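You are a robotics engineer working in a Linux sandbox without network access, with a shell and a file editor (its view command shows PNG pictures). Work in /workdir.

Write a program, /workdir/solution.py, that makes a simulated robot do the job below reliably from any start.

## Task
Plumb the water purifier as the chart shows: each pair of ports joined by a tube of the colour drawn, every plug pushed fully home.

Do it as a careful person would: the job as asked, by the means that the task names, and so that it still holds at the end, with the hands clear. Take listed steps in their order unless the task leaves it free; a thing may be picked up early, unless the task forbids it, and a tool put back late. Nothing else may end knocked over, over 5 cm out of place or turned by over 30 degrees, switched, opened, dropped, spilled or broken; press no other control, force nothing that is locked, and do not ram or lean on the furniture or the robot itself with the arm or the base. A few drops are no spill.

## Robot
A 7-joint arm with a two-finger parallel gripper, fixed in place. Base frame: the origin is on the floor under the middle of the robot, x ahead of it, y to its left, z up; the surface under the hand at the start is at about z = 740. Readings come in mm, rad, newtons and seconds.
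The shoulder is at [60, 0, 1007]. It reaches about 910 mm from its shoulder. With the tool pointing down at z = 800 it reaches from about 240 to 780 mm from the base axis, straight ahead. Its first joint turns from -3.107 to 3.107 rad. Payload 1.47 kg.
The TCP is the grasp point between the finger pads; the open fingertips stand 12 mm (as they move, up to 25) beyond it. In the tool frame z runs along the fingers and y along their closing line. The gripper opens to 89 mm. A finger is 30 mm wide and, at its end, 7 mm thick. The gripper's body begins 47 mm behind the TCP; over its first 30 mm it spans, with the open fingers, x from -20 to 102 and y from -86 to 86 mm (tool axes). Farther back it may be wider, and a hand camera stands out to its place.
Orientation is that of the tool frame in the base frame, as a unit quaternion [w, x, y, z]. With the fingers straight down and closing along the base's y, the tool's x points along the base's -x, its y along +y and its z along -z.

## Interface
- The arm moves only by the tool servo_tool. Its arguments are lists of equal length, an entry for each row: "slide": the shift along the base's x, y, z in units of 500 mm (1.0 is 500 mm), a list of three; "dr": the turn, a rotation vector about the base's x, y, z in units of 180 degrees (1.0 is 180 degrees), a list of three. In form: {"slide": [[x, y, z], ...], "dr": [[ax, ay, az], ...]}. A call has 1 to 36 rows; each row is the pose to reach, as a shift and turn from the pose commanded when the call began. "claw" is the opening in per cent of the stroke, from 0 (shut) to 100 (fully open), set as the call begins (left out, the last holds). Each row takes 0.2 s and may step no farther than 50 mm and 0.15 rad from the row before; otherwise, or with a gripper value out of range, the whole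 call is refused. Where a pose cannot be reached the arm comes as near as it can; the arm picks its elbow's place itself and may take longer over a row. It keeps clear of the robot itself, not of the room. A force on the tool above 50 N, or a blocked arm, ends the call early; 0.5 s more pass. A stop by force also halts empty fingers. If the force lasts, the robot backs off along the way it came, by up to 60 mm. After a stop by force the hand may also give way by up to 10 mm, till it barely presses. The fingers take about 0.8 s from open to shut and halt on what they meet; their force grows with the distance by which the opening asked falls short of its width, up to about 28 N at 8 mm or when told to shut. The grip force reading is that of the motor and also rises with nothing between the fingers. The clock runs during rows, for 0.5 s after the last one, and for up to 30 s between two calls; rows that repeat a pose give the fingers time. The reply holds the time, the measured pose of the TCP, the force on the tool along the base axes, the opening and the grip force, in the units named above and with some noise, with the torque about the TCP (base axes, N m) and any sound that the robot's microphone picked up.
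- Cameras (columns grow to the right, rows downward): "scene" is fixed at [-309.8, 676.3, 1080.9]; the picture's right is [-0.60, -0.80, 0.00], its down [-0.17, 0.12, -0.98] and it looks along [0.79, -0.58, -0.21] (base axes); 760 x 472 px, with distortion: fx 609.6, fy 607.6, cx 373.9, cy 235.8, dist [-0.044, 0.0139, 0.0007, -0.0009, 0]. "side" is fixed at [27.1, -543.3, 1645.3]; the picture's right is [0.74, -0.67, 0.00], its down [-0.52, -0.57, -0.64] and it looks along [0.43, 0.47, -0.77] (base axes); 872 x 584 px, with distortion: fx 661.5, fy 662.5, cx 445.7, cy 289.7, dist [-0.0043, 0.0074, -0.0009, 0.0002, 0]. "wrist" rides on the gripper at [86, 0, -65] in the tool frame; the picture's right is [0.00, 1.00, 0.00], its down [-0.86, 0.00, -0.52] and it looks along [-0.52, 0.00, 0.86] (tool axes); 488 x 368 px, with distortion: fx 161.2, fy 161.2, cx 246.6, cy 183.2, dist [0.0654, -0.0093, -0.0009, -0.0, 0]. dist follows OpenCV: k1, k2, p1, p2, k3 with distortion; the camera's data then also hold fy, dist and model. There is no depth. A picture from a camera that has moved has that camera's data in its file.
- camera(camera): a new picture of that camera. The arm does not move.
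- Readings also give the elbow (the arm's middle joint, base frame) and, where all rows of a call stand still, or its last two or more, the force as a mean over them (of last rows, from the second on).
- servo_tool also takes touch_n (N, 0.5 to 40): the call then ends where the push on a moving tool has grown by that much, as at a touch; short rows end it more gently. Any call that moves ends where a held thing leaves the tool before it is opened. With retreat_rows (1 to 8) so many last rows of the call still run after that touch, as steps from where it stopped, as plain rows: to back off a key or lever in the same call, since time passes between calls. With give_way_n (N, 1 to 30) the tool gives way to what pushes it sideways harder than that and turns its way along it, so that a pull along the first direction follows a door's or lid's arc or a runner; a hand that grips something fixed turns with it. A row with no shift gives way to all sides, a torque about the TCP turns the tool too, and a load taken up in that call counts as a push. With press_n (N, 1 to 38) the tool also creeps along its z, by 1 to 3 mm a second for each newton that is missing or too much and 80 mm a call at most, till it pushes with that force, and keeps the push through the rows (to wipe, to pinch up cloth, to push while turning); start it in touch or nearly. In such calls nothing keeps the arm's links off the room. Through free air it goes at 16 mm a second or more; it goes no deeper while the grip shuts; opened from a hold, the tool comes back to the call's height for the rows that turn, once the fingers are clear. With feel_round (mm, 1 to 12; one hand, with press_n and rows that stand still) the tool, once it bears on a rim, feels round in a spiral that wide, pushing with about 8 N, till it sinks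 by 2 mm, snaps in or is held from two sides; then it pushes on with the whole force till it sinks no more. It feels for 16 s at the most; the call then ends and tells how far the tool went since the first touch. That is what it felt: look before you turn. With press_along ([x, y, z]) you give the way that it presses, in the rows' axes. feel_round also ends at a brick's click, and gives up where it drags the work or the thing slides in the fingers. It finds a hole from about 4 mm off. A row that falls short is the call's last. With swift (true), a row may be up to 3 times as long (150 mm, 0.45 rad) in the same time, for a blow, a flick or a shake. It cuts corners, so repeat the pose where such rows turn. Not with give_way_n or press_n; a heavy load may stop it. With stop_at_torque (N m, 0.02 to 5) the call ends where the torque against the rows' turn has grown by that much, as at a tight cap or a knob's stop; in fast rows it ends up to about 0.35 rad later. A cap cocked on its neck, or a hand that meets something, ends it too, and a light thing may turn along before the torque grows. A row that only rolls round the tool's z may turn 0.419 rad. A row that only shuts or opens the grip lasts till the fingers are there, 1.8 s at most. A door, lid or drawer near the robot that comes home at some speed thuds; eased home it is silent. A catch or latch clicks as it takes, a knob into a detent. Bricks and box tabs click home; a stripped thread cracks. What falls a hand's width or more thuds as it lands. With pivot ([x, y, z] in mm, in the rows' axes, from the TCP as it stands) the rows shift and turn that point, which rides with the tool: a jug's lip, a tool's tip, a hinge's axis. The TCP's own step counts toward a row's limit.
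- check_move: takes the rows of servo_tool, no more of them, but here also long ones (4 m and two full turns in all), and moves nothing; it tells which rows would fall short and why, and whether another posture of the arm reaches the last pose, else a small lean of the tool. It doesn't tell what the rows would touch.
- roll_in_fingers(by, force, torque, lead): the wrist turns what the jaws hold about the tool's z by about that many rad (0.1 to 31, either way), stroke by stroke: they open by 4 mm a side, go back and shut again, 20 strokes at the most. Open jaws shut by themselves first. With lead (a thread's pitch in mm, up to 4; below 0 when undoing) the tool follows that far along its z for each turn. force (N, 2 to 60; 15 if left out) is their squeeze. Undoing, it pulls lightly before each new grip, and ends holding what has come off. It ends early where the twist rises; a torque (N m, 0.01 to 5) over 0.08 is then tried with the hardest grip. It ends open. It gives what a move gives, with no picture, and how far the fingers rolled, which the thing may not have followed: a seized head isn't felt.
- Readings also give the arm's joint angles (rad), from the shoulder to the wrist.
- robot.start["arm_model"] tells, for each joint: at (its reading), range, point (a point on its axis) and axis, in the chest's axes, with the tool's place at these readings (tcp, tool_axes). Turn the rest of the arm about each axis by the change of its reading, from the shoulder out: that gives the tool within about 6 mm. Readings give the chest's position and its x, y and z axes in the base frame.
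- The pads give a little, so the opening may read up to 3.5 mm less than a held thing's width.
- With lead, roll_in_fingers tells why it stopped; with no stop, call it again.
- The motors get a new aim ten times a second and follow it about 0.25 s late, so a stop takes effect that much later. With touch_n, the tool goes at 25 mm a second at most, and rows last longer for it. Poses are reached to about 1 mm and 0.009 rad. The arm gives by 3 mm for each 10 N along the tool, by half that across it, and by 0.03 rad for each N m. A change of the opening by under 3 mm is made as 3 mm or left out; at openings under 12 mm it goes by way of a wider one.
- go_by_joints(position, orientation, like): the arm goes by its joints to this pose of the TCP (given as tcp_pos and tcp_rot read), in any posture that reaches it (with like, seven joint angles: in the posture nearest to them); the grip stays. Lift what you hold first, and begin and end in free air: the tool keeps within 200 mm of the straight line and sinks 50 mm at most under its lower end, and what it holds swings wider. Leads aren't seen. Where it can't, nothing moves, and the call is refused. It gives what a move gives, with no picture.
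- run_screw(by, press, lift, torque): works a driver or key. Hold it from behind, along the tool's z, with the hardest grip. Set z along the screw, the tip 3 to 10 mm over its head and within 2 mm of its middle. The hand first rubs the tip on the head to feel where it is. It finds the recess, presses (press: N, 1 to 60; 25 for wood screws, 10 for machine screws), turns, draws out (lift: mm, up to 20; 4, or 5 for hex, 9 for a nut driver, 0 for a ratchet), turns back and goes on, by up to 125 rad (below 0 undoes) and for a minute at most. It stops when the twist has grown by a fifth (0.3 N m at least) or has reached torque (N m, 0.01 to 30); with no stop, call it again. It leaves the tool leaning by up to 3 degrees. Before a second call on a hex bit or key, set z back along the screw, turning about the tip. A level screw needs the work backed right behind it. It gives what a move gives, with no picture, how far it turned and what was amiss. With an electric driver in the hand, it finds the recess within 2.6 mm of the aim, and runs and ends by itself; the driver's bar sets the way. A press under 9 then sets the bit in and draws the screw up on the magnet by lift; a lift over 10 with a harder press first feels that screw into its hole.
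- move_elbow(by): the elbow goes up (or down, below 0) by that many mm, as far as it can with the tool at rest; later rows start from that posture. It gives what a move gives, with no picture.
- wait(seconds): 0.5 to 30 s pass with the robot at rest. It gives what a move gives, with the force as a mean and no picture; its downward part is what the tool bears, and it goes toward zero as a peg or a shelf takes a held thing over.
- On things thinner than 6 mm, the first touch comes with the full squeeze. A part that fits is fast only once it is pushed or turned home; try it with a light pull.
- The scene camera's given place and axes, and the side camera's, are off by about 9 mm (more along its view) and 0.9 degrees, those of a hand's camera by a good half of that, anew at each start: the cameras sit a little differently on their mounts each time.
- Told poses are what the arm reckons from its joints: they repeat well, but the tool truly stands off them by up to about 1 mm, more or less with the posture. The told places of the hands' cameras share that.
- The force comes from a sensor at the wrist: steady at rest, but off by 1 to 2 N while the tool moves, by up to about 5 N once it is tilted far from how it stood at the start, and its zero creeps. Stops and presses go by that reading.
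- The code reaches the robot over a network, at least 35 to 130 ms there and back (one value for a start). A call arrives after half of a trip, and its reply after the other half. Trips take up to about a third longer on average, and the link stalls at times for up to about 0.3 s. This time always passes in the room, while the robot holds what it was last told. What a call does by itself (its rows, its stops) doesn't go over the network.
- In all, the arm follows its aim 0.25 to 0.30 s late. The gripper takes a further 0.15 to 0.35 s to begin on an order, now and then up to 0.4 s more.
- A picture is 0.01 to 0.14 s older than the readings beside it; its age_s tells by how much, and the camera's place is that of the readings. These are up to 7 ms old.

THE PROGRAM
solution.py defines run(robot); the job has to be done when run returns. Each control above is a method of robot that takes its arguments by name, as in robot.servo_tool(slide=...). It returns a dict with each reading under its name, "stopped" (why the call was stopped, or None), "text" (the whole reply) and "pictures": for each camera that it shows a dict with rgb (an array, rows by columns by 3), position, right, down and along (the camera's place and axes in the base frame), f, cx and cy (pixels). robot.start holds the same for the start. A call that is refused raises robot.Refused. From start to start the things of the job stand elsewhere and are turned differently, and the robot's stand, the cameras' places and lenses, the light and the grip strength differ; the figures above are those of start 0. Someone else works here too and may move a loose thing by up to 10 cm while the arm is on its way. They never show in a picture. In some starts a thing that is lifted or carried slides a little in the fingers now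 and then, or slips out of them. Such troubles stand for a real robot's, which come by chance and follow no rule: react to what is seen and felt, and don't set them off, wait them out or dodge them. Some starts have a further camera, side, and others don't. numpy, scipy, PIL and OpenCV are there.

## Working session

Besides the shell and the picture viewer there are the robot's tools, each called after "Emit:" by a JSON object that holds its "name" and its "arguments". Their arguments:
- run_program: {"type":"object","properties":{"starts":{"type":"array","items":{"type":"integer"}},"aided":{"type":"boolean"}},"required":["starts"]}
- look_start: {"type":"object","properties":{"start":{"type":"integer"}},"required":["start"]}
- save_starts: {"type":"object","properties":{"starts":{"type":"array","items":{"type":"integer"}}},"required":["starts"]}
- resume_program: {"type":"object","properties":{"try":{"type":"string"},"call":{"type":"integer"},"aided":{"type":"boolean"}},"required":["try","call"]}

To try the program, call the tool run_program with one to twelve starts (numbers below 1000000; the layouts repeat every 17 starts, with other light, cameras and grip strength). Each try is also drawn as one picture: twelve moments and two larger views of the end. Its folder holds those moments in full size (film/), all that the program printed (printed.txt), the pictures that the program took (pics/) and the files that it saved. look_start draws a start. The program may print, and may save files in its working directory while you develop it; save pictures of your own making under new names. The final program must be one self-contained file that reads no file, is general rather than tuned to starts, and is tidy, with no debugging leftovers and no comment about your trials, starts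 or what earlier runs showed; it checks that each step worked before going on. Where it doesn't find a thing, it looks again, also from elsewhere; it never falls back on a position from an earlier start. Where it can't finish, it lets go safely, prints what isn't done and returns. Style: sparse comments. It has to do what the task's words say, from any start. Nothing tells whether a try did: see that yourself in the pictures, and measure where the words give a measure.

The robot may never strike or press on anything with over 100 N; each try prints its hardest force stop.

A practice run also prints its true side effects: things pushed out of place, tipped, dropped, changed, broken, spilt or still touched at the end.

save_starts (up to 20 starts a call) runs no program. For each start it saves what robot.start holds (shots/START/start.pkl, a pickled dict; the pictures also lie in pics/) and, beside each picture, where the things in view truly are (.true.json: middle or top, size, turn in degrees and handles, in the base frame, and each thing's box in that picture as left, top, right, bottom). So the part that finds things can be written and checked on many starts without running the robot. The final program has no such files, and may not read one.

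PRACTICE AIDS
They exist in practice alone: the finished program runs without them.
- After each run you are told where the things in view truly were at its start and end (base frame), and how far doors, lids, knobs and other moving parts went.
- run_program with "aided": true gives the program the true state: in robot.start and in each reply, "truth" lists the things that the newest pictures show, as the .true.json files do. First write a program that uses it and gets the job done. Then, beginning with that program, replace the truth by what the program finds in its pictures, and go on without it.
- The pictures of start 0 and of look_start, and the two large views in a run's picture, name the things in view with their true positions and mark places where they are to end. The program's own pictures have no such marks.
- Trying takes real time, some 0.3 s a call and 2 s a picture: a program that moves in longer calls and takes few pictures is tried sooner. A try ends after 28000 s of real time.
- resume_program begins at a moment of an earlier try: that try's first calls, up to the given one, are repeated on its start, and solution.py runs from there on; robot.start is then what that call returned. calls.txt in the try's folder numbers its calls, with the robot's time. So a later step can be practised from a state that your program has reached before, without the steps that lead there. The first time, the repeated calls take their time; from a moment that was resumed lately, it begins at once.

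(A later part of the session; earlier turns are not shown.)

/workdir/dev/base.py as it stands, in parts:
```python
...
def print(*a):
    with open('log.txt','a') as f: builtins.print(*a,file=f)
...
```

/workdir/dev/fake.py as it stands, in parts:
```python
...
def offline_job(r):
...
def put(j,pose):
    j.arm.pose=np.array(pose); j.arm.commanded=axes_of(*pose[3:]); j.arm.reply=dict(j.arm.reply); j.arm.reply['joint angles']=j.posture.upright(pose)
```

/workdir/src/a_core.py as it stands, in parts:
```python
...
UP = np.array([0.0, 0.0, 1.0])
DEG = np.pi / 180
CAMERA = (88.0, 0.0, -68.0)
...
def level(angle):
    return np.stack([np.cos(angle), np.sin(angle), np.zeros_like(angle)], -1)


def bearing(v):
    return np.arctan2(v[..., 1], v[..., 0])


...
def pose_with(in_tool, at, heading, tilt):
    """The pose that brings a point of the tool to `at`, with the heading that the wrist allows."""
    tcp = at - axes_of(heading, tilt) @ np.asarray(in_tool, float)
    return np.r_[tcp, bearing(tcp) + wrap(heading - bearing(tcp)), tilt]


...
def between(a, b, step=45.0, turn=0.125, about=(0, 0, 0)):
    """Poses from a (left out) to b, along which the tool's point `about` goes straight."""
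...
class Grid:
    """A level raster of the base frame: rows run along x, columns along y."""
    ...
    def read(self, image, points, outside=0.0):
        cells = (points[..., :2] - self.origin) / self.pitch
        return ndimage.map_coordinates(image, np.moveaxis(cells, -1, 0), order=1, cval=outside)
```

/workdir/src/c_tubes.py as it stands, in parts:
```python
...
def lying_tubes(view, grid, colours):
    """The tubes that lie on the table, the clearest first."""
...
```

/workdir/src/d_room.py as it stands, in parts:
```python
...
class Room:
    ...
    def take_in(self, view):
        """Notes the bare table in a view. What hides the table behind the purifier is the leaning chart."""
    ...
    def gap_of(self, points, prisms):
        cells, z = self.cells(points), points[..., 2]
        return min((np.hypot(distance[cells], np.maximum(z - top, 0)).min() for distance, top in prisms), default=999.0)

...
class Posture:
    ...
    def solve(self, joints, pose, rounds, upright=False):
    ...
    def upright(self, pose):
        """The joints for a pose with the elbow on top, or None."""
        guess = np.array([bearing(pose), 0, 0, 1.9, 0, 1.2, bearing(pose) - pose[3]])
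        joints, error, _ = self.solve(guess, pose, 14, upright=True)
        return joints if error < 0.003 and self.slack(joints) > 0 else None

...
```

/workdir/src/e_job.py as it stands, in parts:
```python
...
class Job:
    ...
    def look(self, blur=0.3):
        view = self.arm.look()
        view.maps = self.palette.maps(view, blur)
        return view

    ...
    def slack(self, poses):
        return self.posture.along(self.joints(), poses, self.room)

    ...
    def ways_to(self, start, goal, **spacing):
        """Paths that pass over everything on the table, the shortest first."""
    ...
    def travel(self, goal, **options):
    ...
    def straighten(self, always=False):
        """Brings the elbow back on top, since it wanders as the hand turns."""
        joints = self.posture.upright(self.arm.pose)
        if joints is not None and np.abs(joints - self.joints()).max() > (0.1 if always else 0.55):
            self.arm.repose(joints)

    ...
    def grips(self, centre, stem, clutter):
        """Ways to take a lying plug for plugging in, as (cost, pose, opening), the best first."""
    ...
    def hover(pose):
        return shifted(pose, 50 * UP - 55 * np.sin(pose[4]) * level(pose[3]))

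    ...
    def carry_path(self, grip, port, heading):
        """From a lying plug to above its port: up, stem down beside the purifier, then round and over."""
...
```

```bash
cd /workdir && cat src/e_job.py; cat tmp/t.py dev/fake.py dev/lib.py dev/dbg.py
```

```text
# The chart: colour, the port that takes the first plug, the port that takes the second.
LINKS = (("black", "DRAIN", "RESTRICTOR OUT"), ("black", "WASTE", "RESTRICTOR IN"),
         ("white", "SEDIMENT OUT", "CARBON IN"), ("blue", "MEMBRANE OUT", "TASTE IN"),
         ("red", "SEDIMENT IN", "SUPPLY"), ("white", "CARBON OUT", "PUMP IN"),
         ("white", "MEMBRANE IN", "PUMP OUT"), ("blue", "TASTE OUT", "FAUCET"))

# A plug is held by the fingers' corner, slanting across them, so that it can be both
# lifted off the table and pushed straight down.
SLANT = 50 * DEG
UPRIGHT = SLANT - 90 * DEG
HELD_STEM = np.array([np.cos(SLANT), 0, np.sin(SLANT)])
HELD_DEPTH = np.array([np.sin(SLANT), 0, -np.cos(SLANT)])
CORNER, FINGERTIP, PUSHER = np.array([-15.0, 0, 25]), np.array([0.0, 0, 25]), np.array([-3.0, 0, 25])
TABLE_GRIP = CORNER + 3 * HELD_STEM + 6 * HELD_DEPTH
AIR_GRIP = CORNER + 2 * HELD_STEM + 9 * HELD_DEPTH
TO_TIP = SLEEVE / 2 + STEM
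PUSH_TILT = -20 * DEG
DOWN = [0, 0, -1]


def claw_for(opening):
    return float(min(100, opening / 0.888))


class Job:
    def __init__(self, robot):
        self.robot, self.arm, self.posture = robot, Arm(robot), Posture(robot.start)
        self.ports, views = survey(self.arm)
        self.room, self.palette = Room(self.ports), Palette(views, self.ports)
        for view in views:
            view.maps = self.palette.maps(view, 0.3)
            self.room.take_in(view)
        self.height = self.room.centre[2] + 165
        self.todo = list(LINKS)
        self.misses = []

    # Moving about

    def look(self, blur=0.3):
        view = self.arm.look()
        view.maps = self.palette.maps(view, blur)
        return view

    def joints(self):
        return np.array(self.arm.reply["joint angles"], float)

    def slack(self, poses):
        return self.posture.along(self.joints(), poses, self.room)

    def in_reach(self, poses):
        stride = -(-len(poses) // 36)
        return "would fall short" not in self.robot.check_move(**self.arm.rows(poses[::-stride][::-1])[1])["text"]

    def go(self, poses, **options):
        stopped = self.arm.follow(poses, **options)
        if stopped or np.linalg.norm(self.arm.tcp - poses[-1][:3]) > 6:
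            raise Setback(f"a move ended early: {stopped}")

    def ways_to(self, start, goal, **spacing):
        """Paths that pass over everything on the table, the shortest first."""
        hand = hand_points(89)
        for height, pulled_in in itertools.product((self.height, self.height + 70), (0, 1)):
            corners = [np.r_[pose[:2], max(pose[2], height), pose[3:]] for pose in (start, goal)]
            if pulled_in:
                middle = (corners[0] + corners[1]) / 2
                corners.insert(1, np.r_[middle[:2] * 480 / span(middle), middle[2:4], 0])
            corners = [start] + corners + [goal]
            legs = [between(a, b, **spacing) for a, b in zip(corners, corners[1:]) if np.abs(a - b).max() > 1e-6]
            if self.room.gap(sum(legs[1:-1], corners[1:-1]), hand, self.room.chart) > 5:
                yield sum(legs, [start])

    def travel(self, goal, **options):
        for second_try in (False, True):
            for way in self.ways_to(self.arm.pose, goal, step=70, turn=0.22):
                if self.slack(way) > 0:
                    return self.go(way[1:] + way[-1:], swift=True, **options)
            self.rise()
            self.straighten(always=True)
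        raise Setback("no way to a pose")

    def rise(self):
        if self.arm.pose[2] < self.height - 2:
            self.arm.move(np.r_[self.arm.pose[:2], self.height, self.arm.pose[3:]])

    def straighten(self, always=False):
        """Brings the elbow back on top, since it wanders as the hand turns."""
        joints = self.posture.upright(self.arm.pose)
        if joints is not None and np.abs(joints - self.joints()).max() > (0.1 if always else 0.55):
            self.arm.repose(joints)

    def side_of(self, point):
        return np.sign((point - self.room.centre) @ self.room.left)

    # Choosing a tube

    def view_side(self, side, attempt):
        ahead, out, above = ((30, 345, 250), (30, 440, 250), (-40, 290, 230), (120, 330, 270))[attempt % 4]
        spot = self.room.centre + ahead * self.room.ahead + side * out * self.room.left
        for nearer in (0, 50, 100, 150):
            pose = pose_with(CAMERA, spot - nearer * level(bearing(spot)) + UP * above,
                             bearing(self.room.left * -side), 7 * DEG)
            if self.posture.upright(pose) is not None:
                break
        self.travel(pose, claw=100)
        self.straighten()
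        view = self.look()
        self.room.take_in(view)
        colours = {COLOURS.index(link[0]) for link in self.todo}
        return lying_tubes(view, Grid(np.r_[spot[:2], self.room.table + 7], 330, 260, 1.5), colours)

    def grips(self, centre, stem, clutter):
        """Ways to take a lying plug for plugging in, as (cost, pose, opening), the best first."""
        options = []
        for askew, opening in ((0, 30), (0, 21), (10, 27), (-10, 27), (20, 31), (-20, 31)):
            pose = pose_with(TABLE_GRIP, centre, bearing(stem) + askew * DEG, SLANT)
            fixed = self.room.gap([pose, self.hover(pose)], hand_points(opening))
            loose = min(self.room.gap([pose], hand_points(w), clutter) for w in (14, opening))
            if fixed > 4 and loose > 0.5:
                cost = 0.4 * abs(askew) + (opening < 25) + max(0, 12 - fixed) + 3 * max(0, 4 - loose)
                cost += 0.5 * max(0, 10 - self.room.gap([pose], hand_points(opening), self.room.arches))
                options.append((cost, pose, opening))
        return sorted(options, key=lambda option: option[0])

    @staticmethod
    def hover(pose):
        return shifted(pose, 50 * UP - 55 * np.sin(pose[4]) * level(pose[3]))

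    def crowding(self, port, heading, grip):
        """What it costs to work at a port with this heading, for the finished tubes in the way."""
        poses = [pose_with(grip, port + UP * 17, heading, UPRIGHT), pose_with(PUSHER, port + UP * 28, heading, PUSH_TILT)]
        if self.room.gap(poses, hand_points(25), self.room.chart) < 10:
            return 1000
        hand = hand_points(20)
        gaps = [self.room.gap(poses, hand[k::8], self.room.arches) for k in range(8)]
        return np.mean([3 * max(0, 12 - gap) for gap in gaps])

    def first_headings(self, link):
        """Headings for the first plug; the tube then droops away from the hand, best over the table."""
        port = self.ports[link[1]]
        inward = bearing(self.room.left * -self.side_of(port))
        options = [(self.crowding(port, inward + turn * DEG, TABLE_GRIP) + cost, inward + turn * DEG)
                   for turn, cost in ((0, 0), (15, 3), (-15, 3), (180, 10), (165, 13), (195, 13))]
        return sorted(options)[:2]

    def carry_path(self, grip, port, heading):
        """From a lying plug to above its port: up, stem down beside the purifier, then round and over."""
        side = self.side_of(grip[:3])
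        beside = self.room.centre + side * 290 * self.room.left - 30 * self.room.ahead
        lifted = shifted(grip, 55 * UP + 10 * level(grip[3]))
        above = pose_with(TABLE_GRIP, np.r_[port[:2], self.height - 10], heading, UPRIGHT)
        upright = pose_with(TABLE_GRIP, np.r_[(beside[:2] + grip[:2]) / 2, self.height - 10], grip[3], UPRIGHT)
        upright[3] = grip[3]
        near = shifted(above, (port[2] + TO_TIP + 14 - self.height + 10) * UP)
        corners = [grip, lifted, upright, above, near]
        return [between(a, b, about=TABLE_GRIP) for a, b in zip(corners, corners[1:])]

    def plan_fetch(self, tube, link, clutter):
        options = []
        for centre, stem, clarity in zip(tube.plugs, tube.stems, tube.clarity):
            doubt = 25 * sum(span(centre - miss) < 12 for miss in self.misses) + 20 * max(0, 1 - clarity)
            if clarity > 0.6:
                options += [(cost + doubt + extra, centre, stem, pose, opening, heading)
                            for cost, pose, opening in self.grips(centre, stem, clutter)
                            for extra, heading in self.first_headings(link)]
        plans = []
        for cost, centre, stem, pose, opening, heading in sorted(options, key=lambda option: option[0]):
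            if plans and cost > min(plan[0] for plan in plans):
                break
            legs = self.carry_path(pose, self.ports[link[1]], heading)
            if cost > 60 or self.room.gap(sum(legs[:3], []), hand_points(14)) < 4:
                continue
            for way in self.ways_to(self.arm.pose, self.hover(pose), step=70, turn=0.22):
                path = way + between(way[-1], pose) + sum(legs, [])
                slack = self.slack(path)
                if slack > 0 and self.in_reach(path[1:]):
                    plans.append((cost + 40 * max(0, 0.25 - slack), centre, stem, pose, opening, heading))
                    break
        return min(plans, key=lambda plan: plan[0], default=None)

    def choose(self, tubes):
        """The tube to take next, its link and the plan for it; no plan if it has to be laid out first."""
        choices = []
        for tube in tubes:
            links = [link for link in self.todo if link[0] == COLOURS[tube.colour]]
            if links:
                far = [self.side_of(self.ports[link[1]]) != self.side_of(tube.plugs.mean(0)) for link in links]
                link = links[int(np.argmin(far))]
                cost = 100 * tube.covered + 60 * min(far) + 2 * self.todo.index(link) + 30 * (tube.clarity.min() < 0.45)
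                choices.append((cost, tube, link))
        best = None
        for cost, tube, link in sorted(choices, key=lambda choice: choice[0]):
            if best is None or cost < best[0]:
                plan = self.plan_fetch(tube, link, self.room.clutter([t for t in tubes if t is not tube]))
                cost += plan[0] if plan else 65 + 25 * sum(span(tube.plugs - miss).min() < 12 for miss in self.misses)
                if best is None or cost < best[0]:
                    best = (cost, tube, link, plan)
        return best[1:] if best else None

    # Taking a lying tube

    def close_on(self, pose, opening, least, most, above=22):
        self.go(self.arm.route(shifted(pose, above * UP)), claw=claw_for(opening))
        if self.arm.follow(self.arm.route(pose, step=6), touch_n=5) and self.arm.tcp[2] > pose[2] + 2.5:
            raise Setback("the fingers met something on the way down")
        self.arm.rest(1, claw=0)
        if not least < self.arm.width < most:
            raise Setback(f"the fingers closed to {self.arm.width:.0f} mm")

    def find_again(self, colour, centre, stem):
        found, way, clarity = lying_plug(self.look(0.9), colour, centre, stem)
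        if clarity < 0.55 or span(found - centre) > 7:
            raise Setback("the plug is no longer where it lay")
        return found, way

    def lay_out(self, tube, others):
        """Moves a tube with upright fingers to where one of its plugs can be taken."""
        clutter = self.room.clutter(others)
        holds = []
        for end, back, opening in itertools.product((0, 1), (15, 60, 80, 110, 145), (30, 22)):
            line = tube.line[::-1] if end else tube.line
            k = round(back / 2)
            spot, way = np.r_[line[k, :2], self.room.table + 1.2], unit(line[k - 4] - line[k + 4])
            for flip in (0, np.pi):
                pose = pose_with(FINGERTIP, spot, bearing(way) + flip, 0)
                fixed = self.room.gap([pose], hand_points(opening))
                loose = min(self.room.gap([pose], hand_points(w), clutter) for w in (6, 14, opening))
                if fixed > 3 and loose > 0.5 and self.posture.upright(pose) is not None:
                    cost = 0.1 * back + max(0, 12 - fixed) + 3 * max(0, 4 - loose) + (opening < 25)
                    cost += 25 * sum(span(spot - miss) < 12 for miss in self.misses) + 10 * (tube.clarity[end] < 0.6)
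                    holds.append((cost, pose, opening, way, back, end))
        for _, pose, opening, way, back, end in sorted(holds, key=lambda hold: hold[0])[:12]:
            path = self.plan_lay_down(pose, way, back, clutter)
            if path:
                break
        else:
            self.misses.append(tube.plugs[0])
            raise Setback("a tube cannot be reached")
        self.misses.append(pose[:3])
        self.travel(self.hover(pose), claw=claw_for(opening + 20))
        view = self.look(0.9)
        side = np.cross(UP, way)
        stretch = point_of(pose, FINGERTIP) + UP * 4 + np.arange(-20, 21, 5)[:, None] * way
        shifts = np.arange(-6, 6.1, 0.5)
        match = tube_match(view, tube.colour, stretch + shifts[:, None, None] * side).mean(1)
        if match.max() < 0.2:
            raise Setback("the tube is no longer where it lay")
        self.close_on(shifted(pose, side * shifts[np.argmax(match - 0.005 * shifts ** 2)]), opening, 3, 17)
        self.go(path)
        self.arm.rest(1, claw=claw_for(30))
        self.rise()

    def plan_lay_down(self, hold, way, back, clutter):
        """A path that takes a tube, held `back` from its tip, to a free place that suits the arm."""
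        room = self.room
        spots = room.grid.points[::20, ::20][room.margin[::20, ::20] > 45] + 7 * UP
        spots = spots[(span(spots - hold[:3]) < 380) & (span(spots) > 330)]
        turns = np.arange(-180, 180, 20) * DEG
        stems = level(bearing(way) + turns)
        lines = spots[:, None, None] - np.arange(-28, 265, 15)[:, None] * stems[None, :, None]
        margin = room.margin[room.cells(lines)]
        apart = clutter[0][0][room.cells(lines)] if clutter else np.full(margin.shape, 99.0)
        cost = (0.04 * span(spots - hold[:3])[:, None] + 6 * np.abs(turns) + 0.05 * np.abs(span(spots) - 520)[:, None]
                + 0.2 * np.maximum(0, 90 - margin[..., :12].min(-1)) + 25 * (apart.min(-1) < 10))
        cost[(margin.min(-1) < 30) | (apart[..., :5].min(-1) < 35) | (span(lines).min(-1) < 280)] = np.inf
        for i, j in np.array(np.unravel_index(np.argsort(cost, axis=None), cost.shape)).T[:250]:
            if cost[i, j] == np.inf:
                break
            grips = self.grips(spots[i], stems[j], clutter)
            joints = self.posture.upright(grips[0][1]) if grips and grips[0][0] < 1 else None
            if joints is None or self.posture.slack(joints) < 0.35:
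                continue
            down = pose_with(FINGERTIP, spots[i] - (back - 15) * stems[j] - 5 * UP, 0, 0)
            down[3] = hold[3] + turns[j]
            lift, slide = (175, 60) if back < 100 else (110, 0)
            corners = [hold, shifted(hold, 40 * UP), shifted(hold, lift * UP),
                       shifted(down, lift * UP - slide * stems[j]), shifted(down, 25 * UP), down]
            path = sum((between(a, b, step=30) for a, b in zip(corners, corners[1:])), [])
            if abs(down[3] - bearing(down)) > 165 * DEG or room.gap(path, hand_points(22)) < 3:
< truncated lines 279-295 >
...] if match.max() > 0.5 else 0.0

    def seat(self, colour, port, grip):
        """Puts the held plug into the port as far as its first stop; says whether it snapped home too."""
        arm, heading = self.arm, self.arm.pose[3]
        tip = grip + (TO_TIP + self.slid(colour, grip)) * HELD_STEM
        for offset in (0, 4, -4, 8, -8):
            aim = pose_with(tip, port + offset * level(heading), heading, UPRIGHT)
            self.go(arm.route(shifted(aim, 5 * UP)))
            arm.follow(arm.route(shifted(aim, -6 * UP), step=2), touch_n=4)
            arm.rest(4, press_n=20, press_along=DOWN, feel_round=5)
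            snapped = "snap" in arm.reply["text"]
            depth = port[2] - (arm.tcp + arm.axes @ tip)[2]
            arm.rest(4, press_n=2, press_along=DOWN)
            if snapped or depth > 7.5:
                return snapped
            self.go(arm.route(shifted(arm.pose, (depth + 8) * UP)))
            tip = grip + (TO_TIP + self.slid(colour, grip)) * HELD_STEM
        raise Setback("the plug did not go in")

    def push_home(self, port):
        """Closes round the tube and pushes on the plug's shoulder until the plug snaps home."""
        arm, heading = self.arm, self.arm.pose[3]
        for _ in range(3):
            arm.rest(1, claw=claw_for(26))
            arm.sync()
            start = pose_with(PUSHER, port + (SLEEVE + 9) * UP, heading, PUSH_TILT)
            arm.move(shifted(arm.pose, 3 * UP), start)
            arm.move(start, claw=0)
            if arm.width < 2.5:
                raise Setback("the plug is not in its port")
            if arm.width > 9:
                continue
            arm.rest(14, press_n=38, press_along=DOWN, give_way_n=1)
            snapped = "snap" in arm.reply["text"]
            for _ in range(4):
                if snapped or arm.force[2] > 46 or arm.force[2] < 20:
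                    break
                arm.follow([shifted(arm.pose, np.r_[0.1 * arm.force[:2], -1.3])] * 3)
                snapped = "snap" in arm.reply["text"]
            arm.rest(5, press_n=3, press_along=DOWN, give_way_n=1)
            shoulder = (arm.tcp + arm.axes @ PUSHER - port)[2]
            if snapped or shoulder < SLEEVE + 3.2:
                return
        raise Setback("a plug did not snap home")

    def let_go(self):
        arm = self.arm
        arm.rest(1, claw=claw_for(30))
        arm.sync()
        arm.move(shifted(arm.pose, 22 * UP + 32 * level(arm.pose[3])))

    def first_plug(self, tube, link, plan):
        _, centre, stem, pose, opening, heading = plan
        port = self.ports[link[1]]
        self.misses.append(centre)
        self.travel(self.hover(pose), claw=claw_for(opening))
        found, way = self.find_again(tube.colour, centre, stem)
        grip = pose_with(TABLE_GRIP, found, pose[3] + wrap(bearing(way) - bearing(stem)), SLANT)
        grip[3] = pose[3] + wrap(grip[3] - pose[3])
        self.close_on(grip, opening, 11, 16.5)
        legs = self.carry_path(grip, port, heading)
        self.go(sum(legs, []))
        try:
            snapped = self.seat(tube.colour, port, TABLE_GRIP)
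        except Setback:
            if self.arm.width > 2.5:
                self.arm.follow(self.arm.route(legs[-1][-1]) + sum(legs, [])[::-1] + [shifted(grip, 6 * UP)])
            raise
        self.misses.pop()
        return snapped

    # The second plug

    def find_free_end(self, colour, port, heading):
        for shift, turn in ((0, 0), (0, 180), (60, 90)):
            spot = port - (105 - shift) * level(heading + turn * DEG) + 310 * UP
            self.travel(pose_with(CAMERA, spot, heading, 10 * DEG), claw=100)
            self.straighten()
            view = self.look()
            centre, stem, value = standing_tube(view, colour, port)
            if value > 1.3:
                return view, centre, stem
        raise Setback("the tube's free end was not found")

    def arch_path(self, grip, first, second, heading):
        """Swings the held plug round the first port and over, stem down, to above the second."""
        start = point_of(grip, AIR_GRIP)
        swing = wrap(bearing(second - first) - bearing(start - first))
        count = int(max(12, np.hypot(heading - grip[3], UPRIGHT - grip[4]) / 0.11, abs(swing) / 0.1))
        path = []
        for u in np.arange(1, count + 1) / count:
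            radius = span(start - first) + (span(second - first) - span(start - first)) * u
            at = first + radius * level(bearing(start - first) + swing * u)
            at[2] = start[2] + (second[2] + 100 - start[2]) * u + 45 * np.sin(np.pi * u)
            angles = grip[3:] + (np.array([heading, UPRIGHT]) - grip[3:]) * u
            path.append(np.r_[at - axes_of(*angles) @ AIR_GRIP, angles])
        return path + between(path[-1], shifted(path[-1], (TO_TIP + 14 - 100) * UP), step=20)

    def plan_arch(self, grip, first, second, lead):
        """The path to the second port that twists the tube least and keeps clear of the others."""
        untwisted = grip[3] + 2 * wrap(bearing(second - first) - bearing(point_of(grip, AIR_GRIP) - first))
        options = []
        for heading in bearing(second) + np.arange(-165, 166, 15) * DEG:
            over_own = max(0, np.cos(heading - bearing(first - second)) - 0.1)
            options.append((8 * (heading - untwisted) ** 2 + 60 * over_own + self.crowding(second, heading, AIR_GRIP), heading))
        for cost, heading in sorted(options)[:8]:
            path = self.arch_path(grip, first, second, heading)
            if cost < 500 and self.room.gap(path, hand_points(14)) > 4 and self.slack(lead + path) > 0:
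                return path
        raise Setback("no way to bend the tube to its second port")

    def second_plug(self, link, heading):
        arm, colour = self.arm, COLOURS.index(link[0])
        first, second = self.ports[link[1]], self.ports[link[2]]
        _, centre, stem = self.find_free_end(colour, first, heading)
        views = []
        for ahead, above, tilt in ((-80, 195, 48), (25, 172, 28)):
            pose = pose_with(CAMERA, centre + ahead * level(bearing(stem)) + above * UP, bearing(stem), tilt * DEG)
            if views:
                pose[3] = arm.pose[3] + wrap(pose[3] - arm.pose[3])
                self.go(arm.route(pose))
            else:
                self.travel(pose)
            views.append(self.look(0.8))
            centre, stem, clarity = hanging_plug(views, colour, first, centre, stem)
            if clarity < 0.6:
                raise Setback("the free plug was not seen clearly")
        grip = pose_with(AIR_GRIP, centre, bearing(stem), SLANT + np.arcsin(stem[2]))
        grip[3] = arm.pose[3] + wrap(grip[3] - arm.pose[3])
        lead = arm.route(shifted(grip, 25 * axes_of(*grip[3:]) @ HELD_DEPTH), grip, step=25)
        if self.room.gap([grip], hand_points(60)) < 4:
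            raise Setback("the free plug hangs too near to something")
        path = self.plan_arch(grip, first, second, lead)
        self.go(lead, claw=claw_for(60))
        arm.rest(1, claw=0)
        if not 11 < arm.width < 16.5:
            raise Setback(f"the fingers closed to {arm.width:.0f} mm")
        self.go(path)
        try:
            return self.seat(colour, second, AIR_GRIP)
        except Setback:
            if arm.width > 2.5:
                arm.follow(arm.route(path[-1]) + path[::-1] + [grip])
            raise

    # The whole job

    def recover(self, setback):
        print("retrying:", setback)
        self.arm.sync()
        self.arm.rest(1, claw=claw_for(max(32, self.arm.width)))
        self.arm.move(shifted(self.arm.pose, 25 * axes_of(*self.arm.pose[3:]) @ HELD_DEPTH))
        self.rise()

    def plumb(self, tube, link, plan):
        first, second = self.ports[link[1]], self.ports[link[2]]
        if not self.first_plug(tube, link, plan):
            self.push_home(first)
        self.let_go()
        for _ in range(4):
            try:
                if not self.second_plug(link, plan[-1]):
                    self.push_home(second)
                self.let_go()
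                break
            except Setback as setback:
                self.recover(setback)
        self.todo.remove(link)
        self.room.add_arch(first, second)

    def work(self):
        fruitless = 0
        while self.todo and fruitless < 10:
            sides = [self.side_of(self.ports[link[1]]) for link in self.todo]
            side = sides[0] if fruitless < 5 else -sides[0]
            try:
                tubes = self.view_side(side, fruitless // 2)
                choice = self.choose(tubes)
                fruitless += 1
                if choice and choice[2]:
                    self.plumb(*choice)
                    fruitless = 0
                elif choice:
                    self.lay_out(choice[0], [tube for tube in tubes if tube is not choice[0]])
            except Setback as setback:
                fruitless += 1
                self.recover(setback)
        self.rise()
        for link in self.todo:
            print("not done:", *link)


def run(robot):
    Job(robot).work()
exec(open('dev/fake.py').read())
def why(self,joints,poses,room):
    for n,pose in enumerate(poses):
        before=joints; joints,error,points=self.solve(joints,pose,3)
        forearm = points[5] + np.linspace(0, 1, 4)[:, None] * (points[3] - points[5])
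        reach=np.linalg.norm(points[1]-points[5])
        t=dict(lim=min(np.min(joints - self.limits[:, 0]), np.min(self.limits[:, 1] - joints))-.08,j4=2.9-joints[3],reach=(638-reach)/100,step=0.6 - np.abs(joints - before).max(),err=1-error/.01,gap=(room.gap_of(forearm, room.board + room.chart) - 65) / 30,low=(forearm[:, 2].min() - room.table - 70) / 30)
        k=min(t,key=t.get)
        if t[k]<0: return f'{k} at {n}/{len(poses)} pose {pose.round(1)} q {joints}'
    return 'ok'
for r in ['runs/016_start20','runs/016_start26']:
    j,L,V=offline_job(r); c=j.room.centre
    for v,side in ((V[-1],-1),):
        spot=c+30*j.room.ahead+side*345*j.room.left
        p=pose_with(CAMERA,spot+250*UP,bearing(j.room.left*-side),7*DEG); put(j,p); print(p,j.joints())
        T=lying_tubes(v,Grid(c+[30,side*370,-60],300,190,1.5),range(4))
        for t in T:
          for ce,st in zip(t.plugs,t.stems):
            g=j.grips(ce,st,[])
            if not g: print(ce,'no grip'); continue
            pose=g[0][1]; legs=j.carry_path(pose,j.ports['DRAIN'],np.pi/2)
            W=list(j.ways_to(j.arm.pose,j.hover(pose),step=70,turn=0.22))
            print(ce[:2].round(),round(pose[3]/DEG),'upright',j.posture.upright(pose) is not None,len(W),why(j.posture,j.joints(),W[0]+between(W[0][-1],pose)+sum(legs,[]),j.room) if W else '')
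# offline stand-in for the robot: kinematics only, to exercise the planner
exec(open('/workdir/dev/lib.py').read())
import time
def offline_job(r):
    L=views_of(r); s=int(r.split('start')[1])%17; start=pickle.load(open(f'/workdir/shots/{s}/start.pkl','rb'))
    class R:
        Refused=KeyError
        def check_move(s,**k): return dict(text='ok')
    R.start=start
    j=Job.__new__(Job); j.robot=R(); j.arm=Arm(j.robot); j.posture=Posture(start)
    S=[l for l in L if l['tag']=='survey']
    if os.path.exists(r+'/ports.pkl'): ports,mount=pickle.load(open(r+'/ports.pkl','rb'))[:2]
    V=[view_of(l,mount) for l in S]; j.ports=ports; j.arm.mount=mount
    j.room,j.palette=Room(ports),Palette(V,ports)
    for v in V: v.maps=j.palette.maps(v,0.3); j.room.take_in(v)
    j.height=j.room.centre[2]+165; j.todo=list(LINKS); j.misses=[]
    return j,L,V
def put(j,pose):
    j.arm.pose=np.array(pose); j.arm.commanded=axes_of(*pose[3:]); j.arm.reply=dict(j.arm.reply); j.arm.reply['joint angles']=j.posture.upright(pose)
import glob,pickle,os,sys
for f in sorted(glob.glob('/workdir/src/*.py')): exec(compile(open(f).read(),f,'exec'))
def views_of(run):
    out=[]
    with open(run+'/views.pkl','rb') as f:
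        while True:
            try: out.append(pickle.load(f))
            except EOFError: return out
def save(path,im): cv2.imwrite(path,np.clip(im,0,255).astype(np.uint8)[:,:,::-1])
def tile(ims,cols):
    h=max(i.shape[0] for i in ims); w=max(i.shape[1] for i in ims); o=np.zeros((-(-len(ims)//cols)*h,cols*w,3),np.float32)
    for k,i in enumerate(ims): o[k//cols*h:k//cols*h+i.shape[0],k%cols*w:k%cols*w+i.shape[1]]=i
    return o
np.set_printoptions(suppress=True,precision=2,linewidth=200)
def view_of(r,mount=np.zeros(6)): return View(r['pic'],mount,np.array(r['tcp']),Rotation.from_quat(np.roll(r['rot'],-1)).as_matrix(),r['w'])
def draw(v,tubes,k=1.6,rows=250):
    im=cv2.resize(v.rgb[:rows],None,fx=k,fy=k,interpolation=cv2.INTER_CUBIC); P=lambda p:((v.project(p)+.5)*k*8-4).astype(np.int32)
    for t in tubes:
        cv2.polylines(im,[P(t.curve)],False,(0,255,0),1,cv2.LINE_8,3)
        for c,s in zip(t.plugs,t.stems): cv2.polylines(im,[P(np.array([c-13*s,c+28*s]))],False,(255,0,255),1,cv2.LINE_8,3)
        cv2.putText(im,'%s %.1f'%(COLOURS[t.colour][:3],t.score),tuple(P(t.curve[7])//8),0,.45,(0,0,0))
    return im
import builtins, pickle, time
def log(*a):
    with open('log.txt','a') as f: builtins.print(*a,file=f)
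STD=['t','tcp_pos','tcp_rot','force','mean force','wrist_torque','gripper_width','finger_force','joint angles','elbow',"joints allow a turn about the tool's z of",'chest position','chest axes','stops so far']
class Spy:
    def __init__(s, robot):
        s.r=robot; s.start=robot.start; s.Refused=robot.Refused; s.n=0; s.last=robot.start; s.pics=[]
        import sys; s.sys=sys
    def where(s):
        f=s.sys._getframe(2); names=[]
        while f and f.f_code.co_name!='run':
            if f.f_code.co_name not in ('follow','move','hurry','rest','look','<lambda>','call','<listcomp>'): names.append(f.f_code.co_name)
            f=f.f_back
        return names[0] if names else ''
    def __getattr__(s, name):
        def call(**kw):
            s.n+=1; w=s.where()
            try: o=getattr(s.r,name)(**kw)
            except s.Refused as e:
                log(s.n,w,name,'REFUSED',e); raise
            if name=='camera':
                d=dict(o['pictures'][kw['camera']]); d['rgb']=np.array(d['rgb'],np.uint8)
                rec=dict(n=s.n,tag=w,pic=d,tcp=s.last['tcp_pos'],rot=s.last['tcp_rot'],w=s.last['gripper_width'],truth=o.get('truth'),t=s.last['t'])
                with open('views.pkl','ab') as f: pickle.dump(rec,f)
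                log(s.n,w,'pic')
            elif name=='check_move': log(s.n,w,'check',o['text'][:300].replace('\n',' | '))
            else:
                s.last=o
                log(s.n,w,name[:5],len(kw.get('slide',[])),{k:v for k,v in kw.items() if k not in('slide','dr','press_along','swift','position','orientation','like')} or '','t',o['t'],np.round(o['tcp_pos'],1).tolist(),'F',o['force'],'w',o['gripper_width'],'q',np.round(o['joint angles'],2).tolist(),*[l[:110] for l in o['text'].split('\n') if l.split(':')[0] not in STD])
            return o
        return call
```

View /workdir/start0/pics/000_side.png

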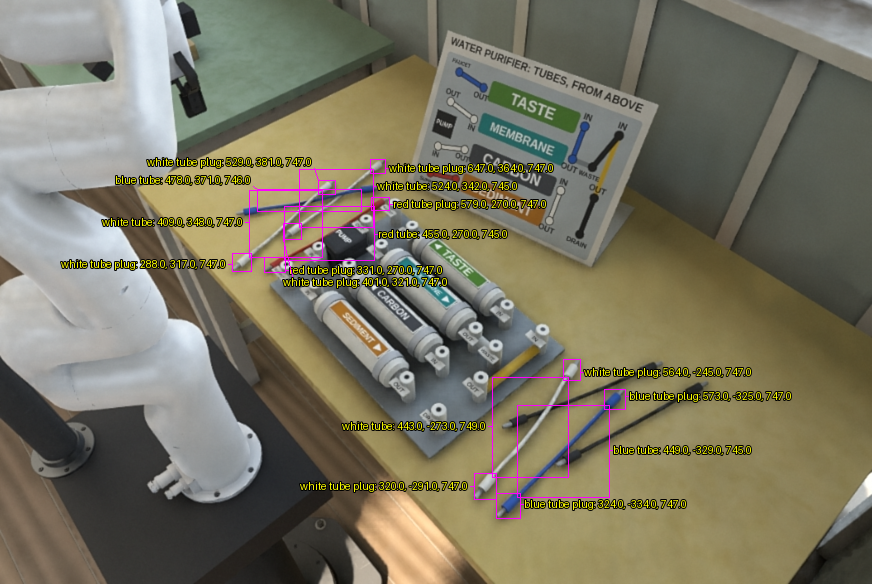

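```bash
cd /workdir && sed -n 272,300p src/e_job.py; nproc; free -g | head -2
```

```text
            down = pose_with(FINGERTIP, spots[i] - (back - 15) * stems[j] - 5 * UP, 0, 0)
            down[3] = hold[3] + turns[j]
            lift, slide = (175, 60) if back < 100 else (110, 0)
            corners = [hold, shifted(hold, 40 * UP), shifted(hold, lift * UP),
                       shifted(down, lift * UP - slide * stems[j]), shifted(down, 25 * UP), down]
            path = sum((between(a, b, step=30) for a, b in zip(corners, corners[1:])), [])
            if abs(down[3] - bearing(down)) > 165 * DEG or room.gap(path, hand_points(22)) < 3:
                continue
            for approach in self.ways_to(self.arm.pose, hold, step=70, turn=0.22):
                if self.slack(approach + path) > 0:
                    return path
        return None

    # Plugging in

    def slid(self, colour, grip):
        """How far the held plug sticks out beyond its planned place."""
        if not 11 < self.arm.width < 16.5:
            raise Setback("the plug left the fingers")
        view, axes = self.look(0.6), self.arm.axes
        shifts = np.arange(-14, 14.1, 0.5)
        centres = self.arm.tcp + (grip + shifts[:, None] * HELD_STEM) @ axes.T
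        match = plug_match(view, colour, centres, np.tile(axes @ HELD_STEM, (len(shifts), 1)))
        return shifts[np.argmax(match - 0.001 * shifts ** 2)] if match.max() > 0.5 else 0.0

    def seat(self, colour, port, grip):
        """Puts the held plug into the port as far as its first stop; says whether it snapped home too."""
        arm, heading = self.arm, self.arm.pose[3]
        tip = grip + (TO_TIP + self.slid(colour, grip)) * HELD_STEM
2
               total        used        free      shared  buff/cache   available
Mem:               3           0           3           0           0           3
```

```bash
cd /workdir && python - <<'E'
import re
s=open('src/e_job.py').read()
old=s[s.index("    def view_side(self, side, attempt):"):s.index("        self.travel(pose, claw=100)\n        self.straighten()\n        view = self.look()\n        self.room.take_in(view)")]
new='''    def side_view(self, side, attempt):
        ahead, out, above = ((20, 345, 255), (20, 440, 255), (-50, 290, 255), (120, 330, 275))[attempt % 4]
        spot = self.room.centre + ahead * self.room.ahead + side * out * self.room.left
        for nearer in (0, 50, 100, 150):
            pose = pose_with(CAMERA, spot - nearer * level(bearing(spot)) + UP * above,
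                             bearing(self.room.left * side), 14 * DEG)
            joints = self.posture.upright(pose)
            if joints is not None and self.posture.slack(joints) > 0.4:
                break
        return spot, pose

    def view_side(self, side, attempt):
        spot, pose = self.side_view(side, attempt)
'''
s=s.replace(old,new)
open('src/e_job.py','w').write(s)
E
cat > tmp/t.py <<'E'
exec(open('dev/fake.py').read())
def why(self,joints,poses,room):
    for n,pose in enumerate(poses):
        before=joints; joints,error,points=self.solve(joints,pose,3)
        forearm = points[5] + np.linspace(0, 1, 4)[:, None] * (points[3] - points[5])
        reach=np.linalg.norm(points[1]-points[5])
        t=dict(lim=min(np.min(joints - self.limits[:, 0]), np.min(self.limits[:, 1] - joints))-.08,j4=2.9-joints[3],reach=(638-reach)/100,step=0.6 - np.abs(joints - before).max(),err=1-error/.01,gap=(room.gap_of(forearm, room.board + room.chart) - 65) / 30,low=(forearm[:, 2].min() - room.table - 70) / 30)
        k=min(t,key=t.get)
        if t[k]<0: return f'{k} at {n}/{len(poses)} pose {pose.round(1)} q {joints}'
    return 'ok'
for r in ['runs/016_start20','runs/016_start26','runs/016_start29']:
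    j,L,V=offline_job(r); c=j.room.centre
    print(r,c)
    for v,side in ((V[-5],1),(V[-1],-1),):
        spot,p=j.side_view(side,0); put(j,p); print(p,j.joints())
        T=lying_tubes(v,Grid(c+[30,side*370,-60],300,190,1.5),range(4))
        for t in T:
          for ce,st in zip(t.plugs,t.stems):
            g=j.grips(ce,st,[])
            if not g: print(ce,'no grip'); continue
            pose=g[0][1]; legs=j.carry_path(pose,j.ports['DRAIN' if side<0 else 'CARBON OUT'],-side*np.pi/2)
            W=list(j.ways_to(j.arm.pose,j.hover(pose),step=70,turn=0.22))
            print(ce[:2].round(),round(pose[3]/DEG),'upright',j.posture.upright(pose) is not None,len(W),why(j.posture,j.joints(),W[0]+between(W[0][-1],pose)+sum(legs,[]),j.room) if W else '')
E
python tmp/t.py
```

```text
runs/016_start20 [528.31 -45.42 807.01]
[537.8  231.21 974.74   1.61   0.24] [ 0.36  0.14  0.    1.88  0.27  1.06 -1.37]
[363. 227.] 186 upright True 4 ok
[596.65 211.58 747.01] no grip
[445. 241.] 174 upright True 4 ok
[677. 216.] -26 upright True 4 err at 7/43 pose [601.  237.4 972.8   0.2   0.7] q [ 0.56  0.08 -0.16  2.2  -0.62  0.23  0.79]
[376. 322.] 203 upright True 4 err at 10/75 pose [426.7 343.4 972.    3.5   0.9] q [ 0.58  1.19  0.31  0.29  0.06  2.5  -2.67]
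[590. 416.] 25 upright True 4 err at 6/48 pose [540.2 370.1 972.4   0.6   0.8] q [ 1.04  0.13 -0.39  2.27 -0.07 -0.03  0.14]
[708. 399.] 2 upright True 4 err at 23/45 pose [650.5 351.1 923.    0.   -0.1] q [ 0.54  0.98 -0.04  0.68  0.07  1.56  0.48]
[474. 396.] 182 upright False 4 reach at 6/71 pose [530.7 356.5 972.7   2.8   0.7] q [ 0.37  1.09  0.23  0.46  0.37  2.06 -2.16]
[ 558.79 -320.52  974.74   -1.53    0.24] [-0.5   0.31  0.    1.66 -0.24  1.05  1.14]
[ 659. -315.] 4 upright True 4 step at 6/44 pose [ 592.8 -319.3  972.7   -0.3    0.7] q [-0.97  0.18  0.46  2.13  0.43  0.16 -0.62]
[ 426. -336.] -174 upright True 4 reach at 8/69 pose [ 479.9 -330.6  972.    -3.     0.9] q [-0.35  1.06 -0.29  0.55 -0.33  2.23  2.34]
[ 733. -358.] 1 upright True 4 reach at 22/45 pose [ 682.2 -351.7  911.8    0.     0. ] q [-0.55  1.19  0.17  0.36 -0.14  1.58 -0.5 ]
[ 499. -359.] -180 upright False 4 err at 6/70 pose [ 555.2 -349.   972.7   -2.7    0.7] q [-0.33  1.12 -0.28  0.41 -0.33  2.06  2.12]
[ 735. -423.] 4 upright True 4 err at 21/45 pose [ 690.1 -402.2  900.3    0.1    0.1] q [-0.64  1.22  0.26  0.36 -0.16  1.45 -0.62]
[ 501. -435.] -176 upright False 4 err at 6/70 pose [ 556.3 -404.   972.7   -2.7    0.7] q [-0.4   1.21 -0.31  0.27 -0.33  2.04  2.  ]
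[ 595. -474.] 6 upright True 4 err at 24/44 pose [ 577.1 -425.2  933.9    0.1   -0.2] q [-0.62  1.17 -0.05  0.3  -0.1   1.83 -0.77]
[ 362. -500.] -174 upright True 4 reach at 7/69 pose [ 434.2 -472.3  972.4   -2.9    0.8] q [-0.51  0.97 -0.34  0.74 -0.41  1.87  2.04]
runs/016_start26 [556.58 -37.96 806.4 ]
[565.49 238.69 974.13   1.61   0.24] [ 0.36  0.23  0.    1.76  0.26  1.09 -1.37]
[490. 274.] 191 upright False 4 err at 7/73 pose [548.6 274.6 972.    3.    0.7] q [ 0.28  1.14  0.26  0.35  0.23  2.25 -2.39]
[718. 324.] 13 upright True 4 reach at 22/46 pose [666.  304.2 922.4   0.2  -0.1] q [ 0.5   1.06 -0.17  0.54  0.16  1.64  0.19]
[715.47 149.65 746.4 ] no grip
[600. 353.] 121 upright True 4 reach at 30/58 pose [556.1 274.8 973.9   1.4  -0.7] q [ 0.84  0.98 -0.39  0.66 -0.2   2.03 -0.88]
[543.46 193.46 746.4 ] no grip
[762. 276.] 14 upright True 4 err at 22/46 pose [696.4 270.5 922.4   0.2  -0.1] q [ 0.44  1.18 -0.29  0.32  0.28  1.74  0.12]
[714. 349.] -12 upright True 4 reach at 24/44 pose [663.4 316.4 922.4  -0.2  -0.1] q [ 0.49  1.02 -0.09  0.6   0.14  1.59  0.65]
[489. 412.] 161 upright False 4 err at 6/67 pose [544.5 372.2 971.8   2.6   0.8] q [ 0.36  1.28  0.31  0.15  0.42  2.12 -1.96]
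[ 587.63 -313.    974.13   -1.53    0.24] [-0.46  0.39  0.    1.55 -0.24  1.09  1.17]
[ 700. -316.] -2 upright True 4 reach at 23/45 pose [ 660.9 -320.4  922.4   -0.    -0.1] q [-0.48  1.08  0.02  0.5  -0.06  1.65 -0.44]
[ 466. -315.] -190 upright False 4 err at 7/73 pose [ 535.  -321.5  972.    -2.9    0.7] q [-0.34  1.16 -0.31  0.34 -0.25  2.21  2.27]
[ 728. -365.] 2 upright True 4 err at 22/45 pose [ 686.  -354.6  911.2    0.     0. ] q [-0.57  1.1   0.19  0.52 -0.16  1.5  -0.52]
[ 494. -376.] -178 upright False 4 err at 6/70 pose [ 558.5 -358.3  972.1   -2.7    0.7] q [-0.33  1.15 -0.34  0.37 -0.29  2.06  2.07]
[ 400. -399.] -183 upright True 4 err at 8/72 pose [ 469.8 -392.3  971.7   -3.     0.8] q [-0.48  1.3  -0.47  0.12 -0.21  2.3   2.14]
[ 634. -413.] -3 upright True 4 reach at 23/46 pose [ 615.2 -387.5  922.4   -0.1   -0.1] q [-0.58  0.99 -0.04  0.66 -0.02  1.57 -0.54]
[ 700. -479.] 17 upright False 4 reach at 19/44 pose [ 683.2 -461.1  862.9    0.3    0.5] q [-0.95  1.17  0.54  0.74 -0.05  1.03 -1.07]
[ 475. -543.] -160 upright False 4 reach at 5/66 pose [ 543.6 -463.6  972.2   -2.4    0.7] q [-0.45  1.11 -0.3   0.46 -0.41  1.75  1.77]
runs/016_start29 [583.38  90.13 806.65]
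[584.32 366.92 974.38   1.64   0.24] [ 0.54  0.5   0.    1.39  0.24  1.16 -1.19]
[416. 347.] 190 upright True 4 reach at 7/73 pose [495.3 358.9 972.3   3.    0.7] q [ 0.37  0.97  0.3   0.67  0.29  2.04 -2.28]
[650.15 345.64 746.65] no grip
[691. 429.] 7 upright True 4 reach at 21/46 pose [662.4 418.1 899.9   0.1   0.1] q [ 0.73  1.02 -0.26  0.75  0.16  1.26  0.45]
[459. 403.] 187 upright False 4 reach at 5/71 pose [539.9 393.2 972.7   2.7   0.6] q [ 0.39  1.01  0.27  0.6   0.34  1.87 -2.03]
[390. 413.] 187 upright True 4 err at 7/71 pose [461.9 413.  972.    3.1   0.8] q [ 0.42  1.14  0.63  0.48  0.05  2.13 -2.16]
[622. 442.] 7 upright True 4 err at 23/46 pose [605.6 423.1 922.7   0.1  -0.1] q [ 0.65  1.09 -0.05  0.48  0.09  1.65  0.51]
[418. 590.] 163 upright False 4 err at 5/67 pose [502.6 515.  972.4   2.5   0.7] q [ 0.48  0.91  0.39  0.85  0.34  1.56 -1.81]
[641. 520.] -18 upright True 4 reach at 21/45 pose [628.1 496.9 875.8  -0.3   0.4] q [ 1.    1.15 -0.52  0.68  0.13  1.19  1.09]
[ 622.34 -183.9   974.38   -1.5     0.24] [-0.23  0.35  0.    1.6  -0.26  1.13  1.37]
[ 722. -221.] 11 upright True 4 err at 25/45 pose [ 682.2 -212.   933.5    0.2   -0.2] q [-0.27  0.98 -0.06  0.64 -0.05  1.71 -0.5 ]
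[ 492. -265.] -170 upright True 4 reach at 7/69 pose [ 555.3 -246.5  972.    -2.8    0.8] q [-0.17  1.08 -0.28  0.49 -0.31  2.18  2.3 ]
[ 651. -320.] 0 upright True 4 err at 6/45 pose [ 602.6 -286.   972.3   -0.4    0.7] q [-0.77  0.15  0.31  2.18  0.25  0.11 -0.35]
[ 417. -322.] -179 upright True 4 reach at 8/70 pose [ 471.4 -321.4  971.7   -3.1    0.9] q [-0.34  1.05 -0.36  0.59 -0.24  2.25  2.4 ]
[ 651. -196.] 82 upright True 4 err at 14/42 pose [ 643.6 -250.5  971.7    1.4    0.9] q [-0.69  1.44  0.59 -0.07  0.26  2.12 -1.77]
[ 630. -429.] -92 upright True 4 reach at 20/53 pose [ 607.5 -354.7  944.1   -1.6   -0.3] q [-0.73  1.15  0.27  0.33  0.03  1.86  1.02]
[ 561. -249.] 89 upright True 4 err at 15/43 pose [ 559.4 -303.9  971.7    1.5    0.9] q [-0.85  1.31  0.33  0.13  0.44  2.23 -2.02]
[ 523. -479.] -98 upright True 4 reach at 23/55 pose [ 544.  -365.7  964.4   -1.7   -0.6] q [-0.95  0.91  0.29  0.77  0.25  1.81  1.01]
```

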